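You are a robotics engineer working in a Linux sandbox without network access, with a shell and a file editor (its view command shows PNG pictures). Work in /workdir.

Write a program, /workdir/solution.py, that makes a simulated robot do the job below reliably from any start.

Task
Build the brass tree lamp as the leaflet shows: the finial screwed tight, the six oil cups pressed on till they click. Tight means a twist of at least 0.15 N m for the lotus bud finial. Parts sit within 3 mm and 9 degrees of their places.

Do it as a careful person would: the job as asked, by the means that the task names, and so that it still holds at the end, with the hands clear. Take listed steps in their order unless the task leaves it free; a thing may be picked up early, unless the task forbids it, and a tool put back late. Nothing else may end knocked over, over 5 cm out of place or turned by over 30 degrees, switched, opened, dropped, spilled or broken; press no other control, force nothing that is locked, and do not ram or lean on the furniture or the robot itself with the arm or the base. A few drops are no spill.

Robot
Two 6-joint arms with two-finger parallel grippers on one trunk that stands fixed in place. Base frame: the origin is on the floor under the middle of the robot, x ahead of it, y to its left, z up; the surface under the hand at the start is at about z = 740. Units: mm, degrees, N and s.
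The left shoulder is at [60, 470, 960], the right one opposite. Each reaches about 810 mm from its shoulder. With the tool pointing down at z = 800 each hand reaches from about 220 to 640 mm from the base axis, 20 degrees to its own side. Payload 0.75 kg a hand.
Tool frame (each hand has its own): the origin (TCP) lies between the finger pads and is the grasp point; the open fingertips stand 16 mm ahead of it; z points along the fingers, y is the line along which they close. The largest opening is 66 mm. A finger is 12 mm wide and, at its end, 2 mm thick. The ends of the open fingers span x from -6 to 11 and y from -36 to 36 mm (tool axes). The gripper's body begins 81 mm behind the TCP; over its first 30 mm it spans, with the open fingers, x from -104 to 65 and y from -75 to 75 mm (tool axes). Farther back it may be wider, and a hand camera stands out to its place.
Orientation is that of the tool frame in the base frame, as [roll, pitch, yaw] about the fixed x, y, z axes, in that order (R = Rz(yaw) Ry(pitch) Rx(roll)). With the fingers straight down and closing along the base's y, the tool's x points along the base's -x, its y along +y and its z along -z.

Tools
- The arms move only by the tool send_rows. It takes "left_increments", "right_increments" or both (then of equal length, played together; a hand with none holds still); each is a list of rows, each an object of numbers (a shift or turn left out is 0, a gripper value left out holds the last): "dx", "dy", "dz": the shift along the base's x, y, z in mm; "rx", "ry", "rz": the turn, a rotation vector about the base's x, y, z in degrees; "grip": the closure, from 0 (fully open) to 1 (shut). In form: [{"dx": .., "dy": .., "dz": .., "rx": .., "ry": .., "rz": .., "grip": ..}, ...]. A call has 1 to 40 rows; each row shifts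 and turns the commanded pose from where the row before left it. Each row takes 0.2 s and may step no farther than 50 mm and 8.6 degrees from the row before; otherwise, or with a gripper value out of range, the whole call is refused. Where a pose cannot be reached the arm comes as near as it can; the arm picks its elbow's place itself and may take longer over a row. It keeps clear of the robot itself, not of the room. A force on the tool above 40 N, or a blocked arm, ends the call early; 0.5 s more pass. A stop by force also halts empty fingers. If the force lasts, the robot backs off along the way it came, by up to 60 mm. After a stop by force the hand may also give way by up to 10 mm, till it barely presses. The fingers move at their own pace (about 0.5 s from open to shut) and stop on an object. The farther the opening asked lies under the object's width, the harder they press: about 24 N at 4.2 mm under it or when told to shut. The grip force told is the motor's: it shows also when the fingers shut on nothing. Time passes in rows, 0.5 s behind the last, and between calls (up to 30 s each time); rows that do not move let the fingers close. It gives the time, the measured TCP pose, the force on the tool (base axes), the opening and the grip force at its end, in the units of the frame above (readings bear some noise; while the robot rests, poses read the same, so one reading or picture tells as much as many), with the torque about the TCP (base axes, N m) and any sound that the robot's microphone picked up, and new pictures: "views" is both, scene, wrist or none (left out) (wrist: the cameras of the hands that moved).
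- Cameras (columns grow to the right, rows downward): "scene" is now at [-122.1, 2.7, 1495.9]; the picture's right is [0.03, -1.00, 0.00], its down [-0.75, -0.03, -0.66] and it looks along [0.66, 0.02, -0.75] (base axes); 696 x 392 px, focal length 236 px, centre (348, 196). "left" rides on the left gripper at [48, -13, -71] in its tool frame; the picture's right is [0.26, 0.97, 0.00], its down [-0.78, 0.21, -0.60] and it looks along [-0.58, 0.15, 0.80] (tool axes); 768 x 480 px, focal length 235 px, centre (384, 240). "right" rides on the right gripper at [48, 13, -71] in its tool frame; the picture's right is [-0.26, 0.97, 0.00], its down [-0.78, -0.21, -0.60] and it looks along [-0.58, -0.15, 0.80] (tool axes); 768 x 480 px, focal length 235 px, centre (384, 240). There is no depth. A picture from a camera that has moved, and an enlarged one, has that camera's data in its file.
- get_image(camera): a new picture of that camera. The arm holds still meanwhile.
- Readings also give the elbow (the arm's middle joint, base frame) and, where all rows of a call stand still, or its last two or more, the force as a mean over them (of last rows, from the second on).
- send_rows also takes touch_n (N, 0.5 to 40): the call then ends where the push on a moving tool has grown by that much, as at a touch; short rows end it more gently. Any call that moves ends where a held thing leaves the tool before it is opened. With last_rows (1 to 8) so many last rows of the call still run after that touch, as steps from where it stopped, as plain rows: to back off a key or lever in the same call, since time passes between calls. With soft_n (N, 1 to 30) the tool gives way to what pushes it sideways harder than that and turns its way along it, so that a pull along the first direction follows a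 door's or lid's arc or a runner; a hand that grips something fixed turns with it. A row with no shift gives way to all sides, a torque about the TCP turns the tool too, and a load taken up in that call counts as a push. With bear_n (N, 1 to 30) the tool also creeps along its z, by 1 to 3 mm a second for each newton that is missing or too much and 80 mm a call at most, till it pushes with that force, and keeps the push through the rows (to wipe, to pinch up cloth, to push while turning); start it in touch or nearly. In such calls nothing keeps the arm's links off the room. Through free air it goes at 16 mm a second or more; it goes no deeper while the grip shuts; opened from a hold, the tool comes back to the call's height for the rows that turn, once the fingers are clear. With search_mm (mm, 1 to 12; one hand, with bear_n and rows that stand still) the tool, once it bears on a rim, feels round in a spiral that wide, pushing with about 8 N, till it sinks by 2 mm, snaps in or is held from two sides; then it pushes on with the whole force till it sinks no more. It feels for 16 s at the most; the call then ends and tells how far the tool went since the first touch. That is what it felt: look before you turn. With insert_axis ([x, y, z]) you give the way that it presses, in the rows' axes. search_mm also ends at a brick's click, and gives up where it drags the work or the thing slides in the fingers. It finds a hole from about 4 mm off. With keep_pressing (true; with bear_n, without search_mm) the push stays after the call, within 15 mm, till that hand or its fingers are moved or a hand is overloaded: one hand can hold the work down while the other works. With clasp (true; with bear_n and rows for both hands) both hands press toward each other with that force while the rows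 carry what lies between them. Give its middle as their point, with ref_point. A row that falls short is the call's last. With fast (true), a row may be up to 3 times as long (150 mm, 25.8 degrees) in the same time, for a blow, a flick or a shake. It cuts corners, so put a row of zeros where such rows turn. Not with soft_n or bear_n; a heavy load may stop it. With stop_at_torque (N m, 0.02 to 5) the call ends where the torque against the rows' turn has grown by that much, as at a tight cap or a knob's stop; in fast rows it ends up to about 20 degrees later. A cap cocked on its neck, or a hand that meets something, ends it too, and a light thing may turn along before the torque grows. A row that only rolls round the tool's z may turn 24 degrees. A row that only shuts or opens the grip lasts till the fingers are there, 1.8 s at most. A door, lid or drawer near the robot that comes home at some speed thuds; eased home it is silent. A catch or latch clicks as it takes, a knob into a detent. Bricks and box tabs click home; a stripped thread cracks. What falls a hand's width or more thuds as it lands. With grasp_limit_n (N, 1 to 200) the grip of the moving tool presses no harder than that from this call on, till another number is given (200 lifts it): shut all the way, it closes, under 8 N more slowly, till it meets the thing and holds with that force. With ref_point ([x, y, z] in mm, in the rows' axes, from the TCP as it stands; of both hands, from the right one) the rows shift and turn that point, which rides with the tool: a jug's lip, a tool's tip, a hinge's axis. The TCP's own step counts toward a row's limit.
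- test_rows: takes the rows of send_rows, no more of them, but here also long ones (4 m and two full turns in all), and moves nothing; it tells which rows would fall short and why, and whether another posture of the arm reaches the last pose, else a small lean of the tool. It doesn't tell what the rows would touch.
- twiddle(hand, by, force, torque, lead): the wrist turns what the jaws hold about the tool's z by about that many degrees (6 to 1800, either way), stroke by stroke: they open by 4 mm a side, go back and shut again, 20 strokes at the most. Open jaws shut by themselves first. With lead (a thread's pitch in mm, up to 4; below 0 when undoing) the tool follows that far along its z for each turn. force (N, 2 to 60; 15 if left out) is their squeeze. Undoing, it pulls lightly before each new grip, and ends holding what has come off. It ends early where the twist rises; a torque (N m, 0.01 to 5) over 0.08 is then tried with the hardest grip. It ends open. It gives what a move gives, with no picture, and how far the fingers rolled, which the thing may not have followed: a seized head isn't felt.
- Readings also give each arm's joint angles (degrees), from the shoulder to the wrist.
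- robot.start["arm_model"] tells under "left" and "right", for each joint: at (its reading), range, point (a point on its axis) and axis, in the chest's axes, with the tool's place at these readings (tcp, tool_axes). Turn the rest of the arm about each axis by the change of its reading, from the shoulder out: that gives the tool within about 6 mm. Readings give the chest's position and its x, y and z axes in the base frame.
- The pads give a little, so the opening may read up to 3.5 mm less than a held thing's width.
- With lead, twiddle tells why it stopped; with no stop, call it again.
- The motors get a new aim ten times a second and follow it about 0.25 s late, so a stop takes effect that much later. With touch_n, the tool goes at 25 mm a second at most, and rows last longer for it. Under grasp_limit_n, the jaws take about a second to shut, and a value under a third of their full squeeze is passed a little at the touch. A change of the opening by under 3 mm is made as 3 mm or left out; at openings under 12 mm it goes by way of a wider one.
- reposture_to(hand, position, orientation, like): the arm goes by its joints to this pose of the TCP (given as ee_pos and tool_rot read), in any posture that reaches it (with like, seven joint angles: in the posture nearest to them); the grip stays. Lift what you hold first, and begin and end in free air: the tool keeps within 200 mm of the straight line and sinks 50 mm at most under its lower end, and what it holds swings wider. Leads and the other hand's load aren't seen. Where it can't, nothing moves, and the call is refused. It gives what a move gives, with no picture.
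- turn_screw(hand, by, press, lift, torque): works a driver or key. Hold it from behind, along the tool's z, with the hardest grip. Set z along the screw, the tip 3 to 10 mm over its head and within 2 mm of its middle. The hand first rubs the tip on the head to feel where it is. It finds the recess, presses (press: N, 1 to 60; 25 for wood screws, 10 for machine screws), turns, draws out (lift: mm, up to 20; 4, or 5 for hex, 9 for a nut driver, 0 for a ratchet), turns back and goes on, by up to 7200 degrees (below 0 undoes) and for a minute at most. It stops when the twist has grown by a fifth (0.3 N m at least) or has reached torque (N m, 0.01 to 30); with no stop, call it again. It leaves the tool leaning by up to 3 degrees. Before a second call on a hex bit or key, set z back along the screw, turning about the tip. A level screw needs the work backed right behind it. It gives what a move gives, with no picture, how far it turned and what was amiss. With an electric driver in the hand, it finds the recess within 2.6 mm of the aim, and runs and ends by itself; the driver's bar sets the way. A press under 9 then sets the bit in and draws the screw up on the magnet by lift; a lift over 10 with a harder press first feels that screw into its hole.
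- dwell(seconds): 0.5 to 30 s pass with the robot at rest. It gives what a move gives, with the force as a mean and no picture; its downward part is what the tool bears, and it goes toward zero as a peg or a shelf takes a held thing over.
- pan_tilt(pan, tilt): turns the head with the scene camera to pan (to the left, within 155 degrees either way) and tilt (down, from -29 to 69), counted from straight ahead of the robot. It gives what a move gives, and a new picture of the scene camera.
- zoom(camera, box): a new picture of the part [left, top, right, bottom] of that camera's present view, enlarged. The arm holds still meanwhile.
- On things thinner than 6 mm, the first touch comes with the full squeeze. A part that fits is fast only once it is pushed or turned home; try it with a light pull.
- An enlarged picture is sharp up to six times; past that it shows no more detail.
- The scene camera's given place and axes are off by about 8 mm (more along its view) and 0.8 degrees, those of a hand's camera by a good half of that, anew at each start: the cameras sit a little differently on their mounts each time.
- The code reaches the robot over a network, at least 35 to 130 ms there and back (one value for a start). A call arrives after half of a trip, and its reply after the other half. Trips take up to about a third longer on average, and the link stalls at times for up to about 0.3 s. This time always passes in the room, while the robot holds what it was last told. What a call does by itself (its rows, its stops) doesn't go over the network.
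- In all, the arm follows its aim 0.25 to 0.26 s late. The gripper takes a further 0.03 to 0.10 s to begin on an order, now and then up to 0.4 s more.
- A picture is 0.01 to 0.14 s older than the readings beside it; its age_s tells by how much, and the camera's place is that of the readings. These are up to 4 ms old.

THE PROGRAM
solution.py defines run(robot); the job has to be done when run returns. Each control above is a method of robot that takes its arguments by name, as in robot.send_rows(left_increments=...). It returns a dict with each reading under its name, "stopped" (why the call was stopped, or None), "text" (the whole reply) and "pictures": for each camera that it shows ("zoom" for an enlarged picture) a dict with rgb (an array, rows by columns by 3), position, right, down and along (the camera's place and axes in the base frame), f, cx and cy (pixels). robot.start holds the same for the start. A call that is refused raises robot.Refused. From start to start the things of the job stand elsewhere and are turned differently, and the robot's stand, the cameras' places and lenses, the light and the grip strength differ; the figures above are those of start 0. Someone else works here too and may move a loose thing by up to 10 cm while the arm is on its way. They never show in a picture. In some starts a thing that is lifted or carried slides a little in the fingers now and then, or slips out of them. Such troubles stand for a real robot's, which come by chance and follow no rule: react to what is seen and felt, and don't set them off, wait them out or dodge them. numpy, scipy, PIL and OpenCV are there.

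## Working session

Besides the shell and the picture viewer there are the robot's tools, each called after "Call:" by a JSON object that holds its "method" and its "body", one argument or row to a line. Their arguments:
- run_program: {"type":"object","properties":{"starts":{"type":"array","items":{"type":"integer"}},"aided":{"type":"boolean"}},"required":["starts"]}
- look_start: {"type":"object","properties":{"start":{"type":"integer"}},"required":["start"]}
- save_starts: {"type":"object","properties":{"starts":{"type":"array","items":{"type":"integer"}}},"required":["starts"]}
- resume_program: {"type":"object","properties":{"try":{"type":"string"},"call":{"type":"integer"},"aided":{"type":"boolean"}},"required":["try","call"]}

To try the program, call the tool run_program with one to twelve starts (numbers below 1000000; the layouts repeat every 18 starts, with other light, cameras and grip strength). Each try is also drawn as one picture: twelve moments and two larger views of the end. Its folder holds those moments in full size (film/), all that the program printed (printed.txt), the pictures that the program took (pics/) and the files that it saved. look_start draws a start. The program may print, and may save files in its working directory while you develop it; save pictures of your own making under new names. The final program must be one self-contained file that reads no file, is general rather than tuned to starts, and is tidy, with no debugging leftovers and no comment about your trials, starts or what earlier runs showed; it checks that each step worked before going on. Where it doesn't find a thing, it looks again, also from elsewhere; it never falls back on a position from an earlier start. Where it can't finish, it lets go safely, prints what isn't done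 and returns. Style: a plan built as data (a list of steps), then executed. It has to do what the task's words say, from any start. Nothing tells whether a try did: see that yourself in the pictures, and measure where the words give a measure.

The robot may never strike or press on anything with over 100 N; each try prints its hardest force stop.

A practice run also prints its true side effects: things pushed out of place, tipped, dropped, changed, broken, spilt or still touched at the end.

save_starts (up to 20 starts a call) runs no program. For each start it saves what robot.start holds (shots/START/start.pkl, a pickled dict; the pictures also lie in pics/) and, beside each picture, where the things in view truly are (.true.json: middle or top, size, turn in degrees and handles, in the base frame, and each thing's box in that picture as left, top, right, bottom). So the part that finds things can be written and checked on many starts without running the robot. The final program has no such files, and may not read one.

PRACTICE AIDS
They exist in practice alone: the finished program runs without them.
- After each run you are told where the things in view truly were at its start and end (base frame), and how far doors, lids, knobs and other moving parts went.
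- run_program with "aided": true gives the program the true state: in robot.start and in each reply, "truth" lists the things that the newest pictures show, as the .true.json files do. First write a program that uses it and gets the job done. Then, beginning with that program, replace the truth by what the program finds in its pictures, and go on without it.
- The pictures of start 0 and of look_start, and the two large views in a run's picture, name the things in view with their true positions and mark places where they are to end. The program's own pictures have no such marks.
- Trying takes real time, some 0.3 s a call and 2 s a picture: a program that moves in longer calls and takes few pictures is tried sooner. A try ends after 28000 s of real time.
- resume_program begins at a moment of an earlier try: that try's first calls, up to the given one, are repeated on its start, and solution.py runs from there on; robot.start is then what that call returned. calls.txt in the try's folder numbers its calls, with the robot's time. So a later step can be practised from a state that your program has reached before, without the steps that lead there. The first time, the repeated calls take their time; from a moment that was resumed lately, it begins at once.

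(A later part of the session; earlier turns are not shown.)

```bash
cd /workdir; ls; wc -l src/*.py dev/*.py
```

```text
build.py
dev
m2.png
mont.py
pics
runs
shots
solution.py
src
start0
  150 src/a_core.py
  104 src/b_views.py
  140 src/c_calibration.py
  182 src/d_rig.py
  135 src/e_shapes.py
  125 src/f_fitting.py
  124 src/g_survey.py
   38 dev/ba0.py
   55 dev/base.py
   40 dev/calposes.py
   17 dev/cam0.py
   32 dev/devtools.py
   26 dev/exp1.py
   12 dev/exp2.py
   18 dev/exp3.py
   18 dev/exp4.py
   20 dev/exp5.py
   35 dev/fit0.py
   18 dev/fr0.py
   65 dev/kin0.py
   28 dev/lag0.py
   15 dev/lag1.py
   12 dev/lag2.py
   31 dev/proxy.py
   53 dev/sfm0.py
    8 dev/t1.py
   13 dev/t2.py
   14 dev/t3.py
    9 dev/t4.py
   15 dev/t5.py
 1552 total
```

```bash
cd /workdir; cat src/a_core.py src/b_views.py
```

```text
from functools import cached_property, lru_cache

import cv2
import numpy as np
from scipy.spatial import ConvexHull
from scipy.spatial.transform import Rotation

HANDS = ("left", "right")
SIDE = {"left": 1, "right": -1}
X, Y, Z = np.eye(3)


class Trouble(Exception):
    """A step did not work out."""


# ---------------------------------------------------------------- poses
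# A pose is a 4 x 4 matrix; lengths are in mm and angles in degrees.

def pose(position=(0, 0, 0), rotation=np.eye(3)):
    result = np.eye(4)
    result[:3, :3], result[:3, 3] = rotation, position
    return result


def inverse(frame):
    return pose(-frame[:3, :3].T @ frame[:3, 3], frame[:3, :3].T)


def apply(frame, points):
    return np.asarray(points, float) @ frame[:3, :3].T + frame[:3, 3]


def shifted(frame, by):
    return pose(frame[:3, 3] + by, frame[:3, :3])


def turned(frame, rotation_vector, about):
    rotation = turn(rotation_vector)
    return pose(about + rotation @ (frame[:3, 3] - about), rotation @ frame[:3, :3])


def turn(rotation_vector):
    return cv2.Rodrigues(np.radians(np.asarray(rotation_vector, float)))[0]


def turn_between(start, end):
    """The rotation vector, in base axes, that takes one pose's axes to the other's."""
    return Rotation.from_matrix(end[:3, :3] @ start[:3, :3].T).as_rotvec(degrees=True)


def length(vector):
    return float(np.linalg.norm(vector))


def unit(vectors):
    return vectors / np.maximum(np.linalg.norm(vectors, axis=-1, keepdims=True), 1e-12)


def angle(first, second):
    return float(np.degrees(np.arccos(np.clip(unit(first) @ unit(second), -1, 1))))


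def bearing(vector):
    return float(np.degrees(np.arctan2(vector[1], vector[0])))


def heading(azimuth):
    return turn(Z * azimuth)[:, 0]


def wrap(degrees, period=360):
    return (degrees + period / 2) % period - period / 2


def between(start, end, count):
    """Poses on the straight way from start (left out) to end."""
    shift, rotation = end[:3, 3] - start[:3, 3], turn_between(start, end)
    return [pose(start[:3, 3] + shift * part, turn(rotation * part) @ start[:3, :3])
            for part in np.arange(1, count + 1) / count]


def tool_axes(azimuth, lean):
    """Fingers that lean from straight down toward the azimuth, with the hand camera beneath."""
    return turn(Z * azimuth) @ turn(-Y * lean) @ np.diag([-1.0, 1.0, -1.0])


# ---------------------------------------------------------------- kinematics

UPPER_ARM, FOREARM, HAND = np.array([60.0, 0.0, 300.0]), 300.0, 199.75
WRIST_TO_TOOL = np.array([[0, 0, 1.0], [0, 1, 0], [-1, 0, 0]])


class Chain:
    """Kinematics of one arm; every joint counts about the +z, +y or +x of its link."""

    def __init__(self, hand, start):
        model = start["arm_model"][hand]
        self.shoulder = np.round(np.add(start["chest position"], model["point"][1]))
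        self.signs = np.array([-1, 1, 1, -1, 1, -1.0]) if hand == "left" else np.ones(6)
        self.low, self.high = np.sort(np.delete(model["range"], 2, 0) * self.signs[:, None]).T

    def links(self, q):
        """Elbow point, wrist point and tool pose."""
        base = turn(Z * q[0])
        elbow = self.shoulder + base @ turn(Y * q[1]) @ UPPER_ARM
        forearm = base @ turn(Y * (q[1] + q[2] - 90))
        wrist = elbow + forearm[:, 0] * FOREARM
        flange = forearm @ turn(X * q[3]) @ turn(Y * q[4]) @ turn(X * q[5])
        return elbow, wrist, pose(wrist + flange[:, 0] * HAND, flange @ WRIST_TO_TOOL)

    def forward(self, q):
        return self.links(q)[2]

    def solutions(self, tool):
        """The two elbow-up postures for a tool pose, or none when it is out of reach."""
        flange = tool[:3, :3] @ WRIST_TO_TOOL.T
        wrist = tool[:3, 3] - flange[:, 0] * HAND - self.shoulder
        out, span, upper = np.hypot(*wrist[:2]), length(wrist), length(UPPER_ARM)
        cosine = (upper ** 2 + span ** 2 - FOREARM ** 2) / (2 * upper * span)
        if abs(cosine) > 1:
            return []
        rise = np.arctan2(wrist[2], out) + np.arccos(cosine)
        droop = -np.degrees(np.arctan2(wrist[2] - upper * np.sin(rise), out - upper * np.cos(rise)))
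        shoulder = 90 - np.degrees(rise + np.arctan2(UPPER_ARM[0], UPPER_ARM[2]))
        arm = [bearing(wrist), shoulder, droop + 90 - shoulder]
        rest = (turn(Z * arm[0]) @ turn(Y * droop)).T @ flange
        roll, twist = bearing([-rest[2, 0], rest[1, 0]]), bearing([rest[0, 2], rest[0, 1]])
        bend = angle(rest[:, 0], X)
        return [np.array(arm + [roll, bend, twist]),
                np.array(arm + [wrap(roll + 180), -bend, wrap(twist + 180)])]

    def nearest(self, tool, q):
        return min(self.solutions(tool), key=lambda other: np.abs(other - q).sum(), default=None)

    def refined(self, q, tool):
        """Joint readings, with their rounding evened out by the reading of the tool's pose."""
        def miss(joints):
            here = self.forward(joints)
            return np.concatenate([(tool - here)[:3, 3] / 0.1, turn_between(here, tool) / 0.05])

        slopes = np.column_stack([miss(q) - miss(q + 0.01 * one) for one in np.eye(6)]) / 0.01
        return q + np.linalg.solve(slopes.T @ slopes + np.eye(6) / 0.05 ** 2, slopes.T @ miss(q))

    def posture(self, tool):
        """The joint angles for a tool pose, if they keep off the limits and the wrist's dead point."""
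        for q in self.solutions(tool)[:1]:
            if np.all(q > self.low + 8) and np.all(q < self.high - 8) and q[4] > 17 and q[2] > 32:
                return q
        return None


# ---------------------------------------------------------------- pictures

TABLE, MAT = 740.0, 749.0
TABLE_AREA = np.array([[220.0, -620.0], [800.0, 620.0]])


class View:
    """A picture with the camera's pose as read (given) and as calibrated (frame)."""

    def __init__(self, camera, picture, gains, q=None):
        self.camera, self.q, self.robot = camera, q, []
        self.rgb = np.ascontiguousarray(picture["rgb"]) * gains
        self.size = np.array(self.rgb.shape[1::-1])
        self.focal, self.centre = picture["f"], np.array([picture["cx"], picture["cy"]])
        axes = np.column_stack([picture["right"], picture["down"], picture["along"]])
        self.given = self.frame = pose(picture["position"], Rotation.from_matrix(axes).as_matrix())

    @property
    def eye(self):
        return self.frame[:3, 3]

    @cached_property
    def brass(self):
        return brassiness(cv2.GaussianBlur(self.rgb, (0, 0), 0.7))

    def shows(self, point, radius):
        depth = self.depth(point)
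        return depth > 25 and bool(self.inside(self.project(point), -0.5 * radius * self.focal / depth))

    def depth(self, points):
        return (points - self.eye) @ self.frame[:3, 2]

    def project(self, points):
        local = (points - self.eye) @ self.frame[:3, :3]
        return local[..., :2] / np.maximum(local[..., 2:], 1.0) * self.focal + self.centre

    def rays(self, pixels):
        flat = (pixels - self.centre) / self.focal
        return flat @ self.frame[:3, :2].T + self.frame[:3, 2]

    def hit(self, pixels, height):
        """Where the rays through these pixels meet a level plane."""
        rays = self.rays(pixels)
        return self.eye + rays * ((height - self.eye[2]) / rays[..., 2])[..., None]

    def inside(self, pixels, margin=0):
        return np.all((pixels >= margin) & (pixels <= self.size - margin), axis=-1)

    def sample(self, image, pixels):
        spots = (pixels - 0.5).astype(np.float32)
        return cv2.remap(image, spots[..., 0], spots[..., 1], cv2.INTER_LINEAR)


def table_points(step, height):
    rows, columns = np.indices(((TABLE_AREA[1] - TABLE_AREA[0]) / step).astype(int))
    return np.dstack([TABLE_AREA[0, 0] + rows * step, TABLE_AREA[0, 1] + columns * step,
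                      np.full(rows.shape, height)])


def top_view(views, points, coarsest):
    """Colours of the table at a grid of points, blended from the views that show them sharply enough."""
    step = length(points[0, 1, :2] - points[0, 0, :2])
    total, weight = np.zeros(points.shape, np.float32), np.zeros(points.shape[:2], np.float32)
    for view in views:
        pixels = view.project(points)
        offset = points - view.eye
        grain = np.linalg.norm(offset, axis=-1) * view.depth(points) / -offset[..., 2] / view.focal
        good = view.inside(pixels, 2) & (grain > 0) & (grain < coarsest)
        if good.any():
            blur = max(0.3, 0.4 * step / np.median(grain[good]))
            colours = view.sample(cv2.GaussianBlur(view.rgb, (0, 0), blur), pixels)
            fade = good * np.minimum(pixels, view.size - pixels).min(axis=-1).astype(np.float32)
            total += colours * fade[..., None]
            weight += fade
    return total / np.maximum(weight, 1e-6)[..., None]


def tints(rgb):
    """Logarithms of red over green and of blue over green."""
    logs = np.log(rgb.astype(np.float32) + 2)
    return logs[..., 0] - logs[..., 1], logs[..., 2] - logs[..., 1]


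def white_balance(pictures):
    """Gains that give the felt of the mat the same colour in every camera."""
    pixels = np.concatenate([cv2.blur(rgb, (3, 3))[::3, ::3].reshape(-1, 3) for rgb in pictures])
    red, blue = tints(pixels)
    felt = (red < -0.2) & (blue > -0.6) & (pixels[:, 1] > 35)
    if felt.sum() < 100:
        return np.ones(3, np.float32)
    return np.exp([-0.4 - np.median(red[felt]), 0, -0.32 - np.median(blue[felt])]).astype(np.float32)


def felt_and_wood(rgb):
    red, blue = tints(rgb)
    plain = (blue > -0.62) & (rgb[..., 1] > 20)
    return plain & (red < -0.22), plain & (red > 0.17) & (red > -0.65 * blue)


def grown(mask, pixels):
    size = 2 * int(round(pixels)) + 1
    return cv2.dilate(mask.astype(np.uint8), cv2.getStructuringElement(cv2.MORPH_ELLIPSE, (size, size))) > 0
```

```bash
cd /workdir; cat src/c_calibration.py src/d_rig.py
```

```text
# ---------------------------------------------------------------- calibration
# The joints read a little off and the cameras sit a little off their mounts. Both are found by
# laying the hand cameras' pictures of the table over those of the scene camera.

JOINT_DOUBT = np.array([1.5, 1.0, 1.0, 3.0, 3.0, 3.0])
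MOUNT_DOUBT = np.array([5.0, 5.0, 7.0, 0.6, 0.6, 0.6])
MATCH_LEVELS = (  # mm a pixel, pixels a patch, pixels searched, what is compared
    (6.0, 24, 12, "colour"), (4.0, 24, 5, "colour"), (2.5, 24, 3, "colour"),
    (1.5, 28, 4, "grain"), (1.2, 32, 2, "grain"))


def nudge(values):
    return pose(values[:3], turn(values[3:]))


def smooth(image, sigma):
    return cv2.GaussianBlur(image.astype(np.float32), (0, 0), sigma)


def match_image(rgb, kind, allowed):
    """What is compared in a top view, without its slow changes, and where that is valid."""
    felt, wood = felt_and_wood(rgb)
    if kind == "colour":
        red, blue = tints(rgb)
        valid, image = ~grown((np.abs(red) < 0.17) & (blue > -0.25), 1), felt
    else:
        valid, image = allowed & ~grown(~cv2.medianBlur(np.uint8(felt | wood), 3).astype(bool), 4), \
            np.log(rgb.sum(axis=-1) + 10)
    fine, coarse = [smooth(image * valid, sigma) / (smooth(valid, sigma) + 1e-4) for sigma in (0.9, 4)]
    return (fine - coarse) * valid, valid


def patch_shifts(image, valid, reference, reference_valid, patch, reach):
    """For patches of a top view: their middle, their shift to the reference, and its weight."""
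    usable = valid & ~grown(~reference_valid, min(reach, 2))
    image = image * usable
    share = cv2.blur(usable.astype(np.float32), (patch, patch), anchor=(0, 0))
    energy = image ** 2
    for row in range(reach, image.shape[0] - patch - reach, patch * 2 // 3):
        for column in range(reach, image.shape[1] - patch - reach, patch * 2 // 3):
            window = np.s_[row:row + patch, column:column + patch]
            if share[row, column] < 0.4 or energy[window].mean() < 1e-5:
                continue
            around = reference[row - reach:row + patch + reach, column - reach:column + patch + reach]
            norm = cv2.matchTemplate(around ** 2, usable[window].astype(np.float32), cv2.TM_CCORR)
            score = cv2.matchTemplate(around, image[window], cv2.TM_CCORR)
            score /= np.sqrt(np.maximum(norm, 1e-4) * energy[window].sum())
            i, j = np.unravel_index(score.argmax(), score.shape)
            if score[i, j] < 0.6 or not (0 < i < 2 * reach and 0 < j < 2 * reach):
                continue
            s = score[i - 1:i + 2, j - 1:j + 2].astype(float)
            cross = (s[0, 2] + s[2, 0] - s[0, 0] - s[2, 2]) / 4
            sharp, axes = np.linalg.eigh([[2 * s[1, 1] - s[0, 1] - s[2, 1], cross],
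                                          [cross, 2 * s[1, 1] - s[1, 0] - s[1, 2]]])
            slope = np.array([s[2, 1] - s[0, 1], s[1, 2] - s[1, 0]]) / 2
            shift = np.array([i, j]) - reach + axes @ (slope @ axes / np.maximum(sharp, 0.02))
            weight = np.sqrt(np.maximum(sharp - 0.02, 0) * 30 / (1.1 - s[1, 1]))[:, None] * axes.T
            middle = np.indices((patch, patch)).reshape(2, -1) @ energy[window].ravel() / energy[window].sum()
            yield (middle + [row, column]).round().astype(int), shift, weight


class Calibration:
    """Offsets of the joints and of the three cameras."""

    def __init__(self, chains):
        self.chains = chains
        self.joints = {hand: np.zeros(6) for hand in HANDS}
        self.mounts = {camera: np.zeros(6) for camera in HANDS + ("scene",)}

    def tool(self, hand, q):
        """The tool's true pose at these joint readings."""
        return self.chains[hand].forward(q + self.joints[hand])

    def correct(self, view):
        view.frame = view.given @ nudge(self.mounts[view.camera])
        if view.camera in HANDS:
            view.tool = self.tool(view.camera, view.q)
            view.frame = view.tool @ inverse(self.chains[view.camera].forward(view.q)) @ view.frame
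        return view

    def fit(self, scene_views, hand_views):
        """Returns, for each hand, how many of its pictures agree closely with the scene camera's."""
        for step, patch, reach, kind in MATCH_LEVELS:
            points = table_points(step, MAT)
            allowed = np.ones(points.shape[:2], bool)
            if kind == "grain":
                mat = cv2.fillConvexPoly(np.zeros(allowed.shape, np.uint8), cv2.boxPoints(
                    mat_box(top_view(scene_views, points, 4 * step))).round().astype(int), 1) > 0
                points[..., 2] = np.where(mat, MAT, TABLE)
                allowed = ~(grown(mat, 12 / step) & grown(~mat, 6 / step))
            reference = match_image(top_view(scene_views, points, 4 * step), kind, allowed)
            matches = []
            for view in hand_views:
                image = match_image(top_view([view], points, 2.2 * step), kind, allowed)
                found = list(patch_shifts(*image, *reference, patch, reach))
                if found:
                    cells, shifts, weights = map(np.array, zip(*found))
                    spots = points[cells[:, 0], cells[:, 1]]
                    there = spots + np.pad(shifts * step, ((0, 0), (0, 1)))
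                    matches.append((view, view.project(spots), scene_views[0].project(there),
                                    spots[:, 2], weights / step))
            misses = self.solve(scene_views[0], matches, kind == "grain")
            for view in scene_views + hand_views:
                self.correct(view)
            if DEBUG: print(step,kind,[len(m) for m in misses],np.median(np.concatenate(misses)),np.mean(np.concatenate(misses)<2),*self.joints.values(),*self.mounts.values(),sep='\n  ' if DEBUG>1 else ' ')
        return {hand: sum(match[0].camera == hand and (miss < 2).sum() >= 5
                          for match, miss in zip(matches, misses)) for hand in HANDS}

    def solve(self, scene, matches, fine):
        unknowns = list(self.joints.values()) + list(self.mounts.values())
        doubt = np.concatenate([JOINT_DOUBT] * 2 + [MOUNT_DOUBT] * 2 + [MOUNT_DOUBT * 1.5])

        def misses(values):
            for unknown, six in zip(unknowns, values.reshape(-1, 6)):
                unknown[:] = six
            self.correct(scene)
            return [np.einsum("nij,nj->ni", weights, (self.correct(view).hit(pixels, heights)
                                                      - scene.hit(scene_pixels, heights))[:, :2])
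                    for view, pixels, scene_pixels, heights, weights in matches]

        values = np.concatenate(unknowns)
        for tolerance in (30, 15, 8, 5, 3, 2, 2) if not fine else (5, 3, 2, 2):
            miss = np.concatenate(misses(values))
            slopes = np.dstack([np.concatenate(misses(values + 0.01 * one)) - miss
                                for one in np.eye(len(values))]) / 0.01
            trust = (0.3 if fine else 0.03) / (1 + (miss ** 2).sum(axis=1) / tolerance ** 2) ** 2
            normal = np.einsum("n,nia,nib->ab", trust, slopes, slopes, optimize=True) + np.diag(doubt ** -2)
            pull = np.einsum("n,nia,ni->a", trust, slopes, miss, optimize=True) + values / doubt ** 2
            values = values - np.linalg.solve(normal, pull)
        return [np.linalg.norm(miss, axis=1) for miss in misses(values)]


def mat_box(top):
    """The rectangle round the felt in a top view."""
    felt = cv2.morphologyEx(np.uint8(felt_and_wood(top)[0]), cv2.MORPH_OPEN, np.ones((5, 5)))
    _, labels, stats, _ = cv2.connectedComponentsWithStats(felt)
    return cv2.minAreaRect(cv2.findNonZero(np.uint8(labels == 1 + stats[1:, cv2.CC_STAT_AREA].argmax())))
DEBUG=0


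# ---------------------------------------------------------------- moving and looking

ROW_KEYS = ("dx", "dy", "dz", "rx", "ry", "rz")
SAG = np.array([0.0, 0.17, 0.09, 0.5, 0.21, 0.0])  # degrees for each N m of weight on a joint
FRICTION = np.array([0.15, 0.4, 0.38, 0.2, 0.25, 0.25])  # degrees that a joint trails its command
FRICTION_BY_LOAD = np.array([0.0, 0.08, 0.0, 0.0, 0.0, 0.0])
OPEN, LINK_RADIUS = 66.0, 42.0


class Arm:
    """One arm's readings, and the commands that make up for its sag and friction."""

    def __init__(self, hand, start):
        self.hand, self.chain = hand, Chain(hand, start)
        self.play = np.zeros(6)
        self.read(start)

    def read(self, reply):
        axes = Rotation.from_euler("xyz", reply[self.hand + "_tool_rot"], degrees=True).as_matrix()
        told = np.delete(reply[self.hand + "_joint angles"], 2) * self.chain.signs
        self.q = self.chain.refined(told, pose(reply[self.hand + "_ee_pos"], axes))
        self.width = reply[self.hand + "_gripper_width"]
        self.force = np.array(reply[self.hand + "_force"])

    def sag_and_friction(self, q):
        elbow, wrist, tool = self.chain.links(q)
        shoulder, across = self.chain.shoulder, heading(q[0] + 90)
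        masses = ((1, 0.8, shoulder + 0.7 * (elbow - shoulder)), (2, 0.73, elbow + 0.62 * (wrist - elbow)),
                  (4, 0.97, apply(tool, [-15, 0, -117])))
        along = unit(wrist - elbow)
        joints = ((Z, shoulder), (across, shoulder), (across, elbow), (along, wrist),
                  (turn(along * q[3]) @ across, wrist), (tool[:3, 2], wrist))
        load = np.array([sum(np.cross(place - point, -Z * mass * 0.00981) @ axis
                             for last, mass, place in masses if last >= joint)
                         for joint, (axis, point) in enumerate(joints)])
        return SAG * load, FRICTION + FRICTION_BY_LOAD * np.abs(load)

    def rows(self, path):
        """Rows that bring the readings along a path of joint angles; also the friction's state after them."""
        sag, band = self.sag_and_friction(self.q)
        here, play = self.q, np.clip(self.play, -band, band)
        aim, rows = self.chain.forward(here - sag + play), []
        for q in path:
            sag, band = self.sag_and_friction(q)
            play = np.clip(play + (q - here) * 12, -band, band)
            goal = self.chain.forward(q - sag + play)
            step = np.concatenate([goal[:3, 3] - aim[:3, 3], turn_between(aim, goal)])
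            rows.append(dict(zip(ROW_KEYS, step.tolist())))
            here, aim = q, goal
        return rows, play


class Rig:
    """The robot, with poses and pictures put right by the calibration."""

    def __init__(self, robot):
        self.robot = robot
        self.arms = {hand: Arm(hand, robot.start) for hand in HANDS}
        self.calibration = Calibration({hand: arm.chain for hand, arm in self.arms.items()})
        self.gains = {camera: white_balance([picture["rgb"]])
                      for camera, picture in robot.start["pictures"].items()}
        self.lenses = {camera: self.view(camera, picture)
                       for camera, picture in robot.start["pictures"].items()}
        self.mounts = {hand: inverse(arm.chain.forward(arm.q)) @ self.lenses[hand].given
                       for hand, arm in self.arms.items()}

    def call(self, control, **arguments):
        reply = getattr(self.robot, control)(**arguments)
        if "left_ee_pos" in reply:
            for arm in self.arms.values():
                arm.read(reply)
        return reply

    def joints(self, hand):
        return self.arms[hand].q + self.calibration.joints[hand]

    def tool(self, hand):
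        return self.arms[hand].chain.forward(self.joints(hand))

    def mount(self, hand):
        """The hand camera's pose in the tool's frame."""
        return self.mounts[hand] @ nudge(self.calibration.mounts[hand])

    def view(self, camera, picture):
        q = self.arms[camera].q if camera in HANDS else None
        view = self.calibration.correct(View(camera, picture, self.gains[camera], q))
        view.robot = [body for hand in HANDS for body in self.bodies(hand)]
        return view

    def bodies(self, hand):
        """The gripper and the links of an arm as they stand."""
        arm = self.arms[hand]
        elbow, wrist, tool = arm.chain.links(self.joints(hand))
        links = Shape([tube(arm.chain.shoulder, elbow, LINK_RADIUS), tube(elbow, wrist, LINK_RADIUS)])
        return [Thing("gripper", tool, gripper(hand, round(arm.width))), Thing("links", np.eye(4), links)]

    def look(self, camera):
        return self.view(camera, self.call("get_image", camera=camera)["pictures"][camera])

    def turn_head(self, pan, tilt):
        self.lenses["scene"] = self.view("scene", self.call("pan_tilt", pan=pan, tilt=tilt)["pictures"]["scene"])

    def lens(self, camera):
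        """A view from where the camera is now, to aim with; its picture is an old one."""
        lens = self.lenses[camera]
        if camera in HANDS:
            lens.frame = self.tool(camera) @ self.mount(camera)
            return lens
        return self.calibration.correct(lens)

    def zoom(self, camera, points, margin):
        """An enlarged picture of these points and a margin round them; None where they are out of sight."""
        lens = self.lens(camera)
        depth, pixels = lens.depth(points).min(), lens.project(points)
        low, high = pixels.min(axis=0), pixels.max(axis=0)
        if depth < 20 or not lens.inside((low + high) / 2, 5):
            return None
        share = np.clip(((high - low + 2 * margin * lens.focal / depth) / lens.size).max(), 1 / 6, 0.99)
        corner = np.clip((low + high - share * lens.size) / 2, 0, (1 - share) * lens.size)
        box = np.concatenate([corner, corner + share * lens.size]).tolist()
        return self.view(camera, self.call("zoom", camera=camera, box=box)["pictures"]["zoom"])

    def play(self, paths, rest=1, **options):
        """Takes the arms along paths of true joint angles, a row for each; returns the last reply."""
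        count = max(map(len, paths.values())) + rest
        paths = {hand: list(path) + [path[-1]] * (count - len(path)) for hand, path in paths.items()}
        for first in range(0, count, 40):
            rows, plans = {}, {}
            for hand, path in paths.items():
                wanted = np.array(path[first:first + 40]) - self.calibration.joints[hand]
                rows[hand + "_increments"], play = self.arms[hand].rows(wanted)
                plans[hand] = play + wanted[-1]
            reply = self.call("send_rows", **rows, **options)
            for hand, plan in plans.items():
                arm = self.arms[hand]
                arm.play = np.zeros(6) if reply["stopped"] else plan - arm.q
            if reply["stopped"]:
                break
        return reply

    def sweep(self, hand, corners, pace=1.0):
        """Rows along straight lines in joint space, starting and ending gently."""
        corners = np.array([self.joints(hand)] + list(corners))
        fine = np.concatenate([np.linspace(a, b, 20, endpoint=False) for a, b in zip(corners, corners[1:])]
                              + [corners[-1:]])
        tools = [self.arms[hand].chain.forward(q) for q in fine]
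        rows = np.cumsum([1e-9] + [max(length(b[:3, 3] - a[:3, 3]) / 30, length(turn_between(a, b)) / 6.0, 1e-9)
                                   for a, b in zip(tools, tools[1:])]) / pace
        steps = np.ones(int(rows[-1]) + 2)
        steps[[0, -1]] = 0.5
        marks = np.cumsum(steps) / steps.sum() * rows[-1]
        return np.column_stack([np.interp(marks, rows, fine[:, joint]) for joint in range(6)])

    def line(self, hand, goal, step=12.0):
        """Rows along the straight line to a tool pose."""
        start, q, path = self.tool(hand), self.joints(hand), []
        count = max(length(goal[:3, 3] - start[:3, 3]) / step, length(turn_between(start, goal)) / 5)
        for tool in between(start, goal, int(count) + 1):
            q = self.arms[hand].chain.nearest(tool, q)
            if q is None:
                raise Trouble("a pose is out of reach")
            path.append(q)
        return path

    def settle(self, hand, goal, within=0.6, tries=6, **options):
        """Goes to a tool pose, correcting until the readings are there; returns the last reply."""
        for _ in range(tries):
            reply = self.play({hand: self.line(hand, goal)}, **options)
            tool = self.tool(hand)
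            if DEBUG: print('   settle',(tool-goal)[:3,3].round(1),(self.joints(hand)-self.arms[hand].chain.nearest(goal,self.joints(hand))).round(2),reply['stopped'])
            if reply["stopped"] or (length(goal[:3, 3] - tool[:3, 3]) < within
                                    and length(turn_between(tool, goal)) < 0.5 + within):
                break
        return reply

    def grip(self, hand, width, **options):
        """Opens or shuts the fingers to a width; returns the opening that they come to."""
        rows = [{"grip": float(np.clip(1 - width / OPEN, 0, 1))}, {"dx": 0.0}]
        self.call("send_rows", **{hand + "_increments": rows}, **options)
        return self.arms[hand].width
```

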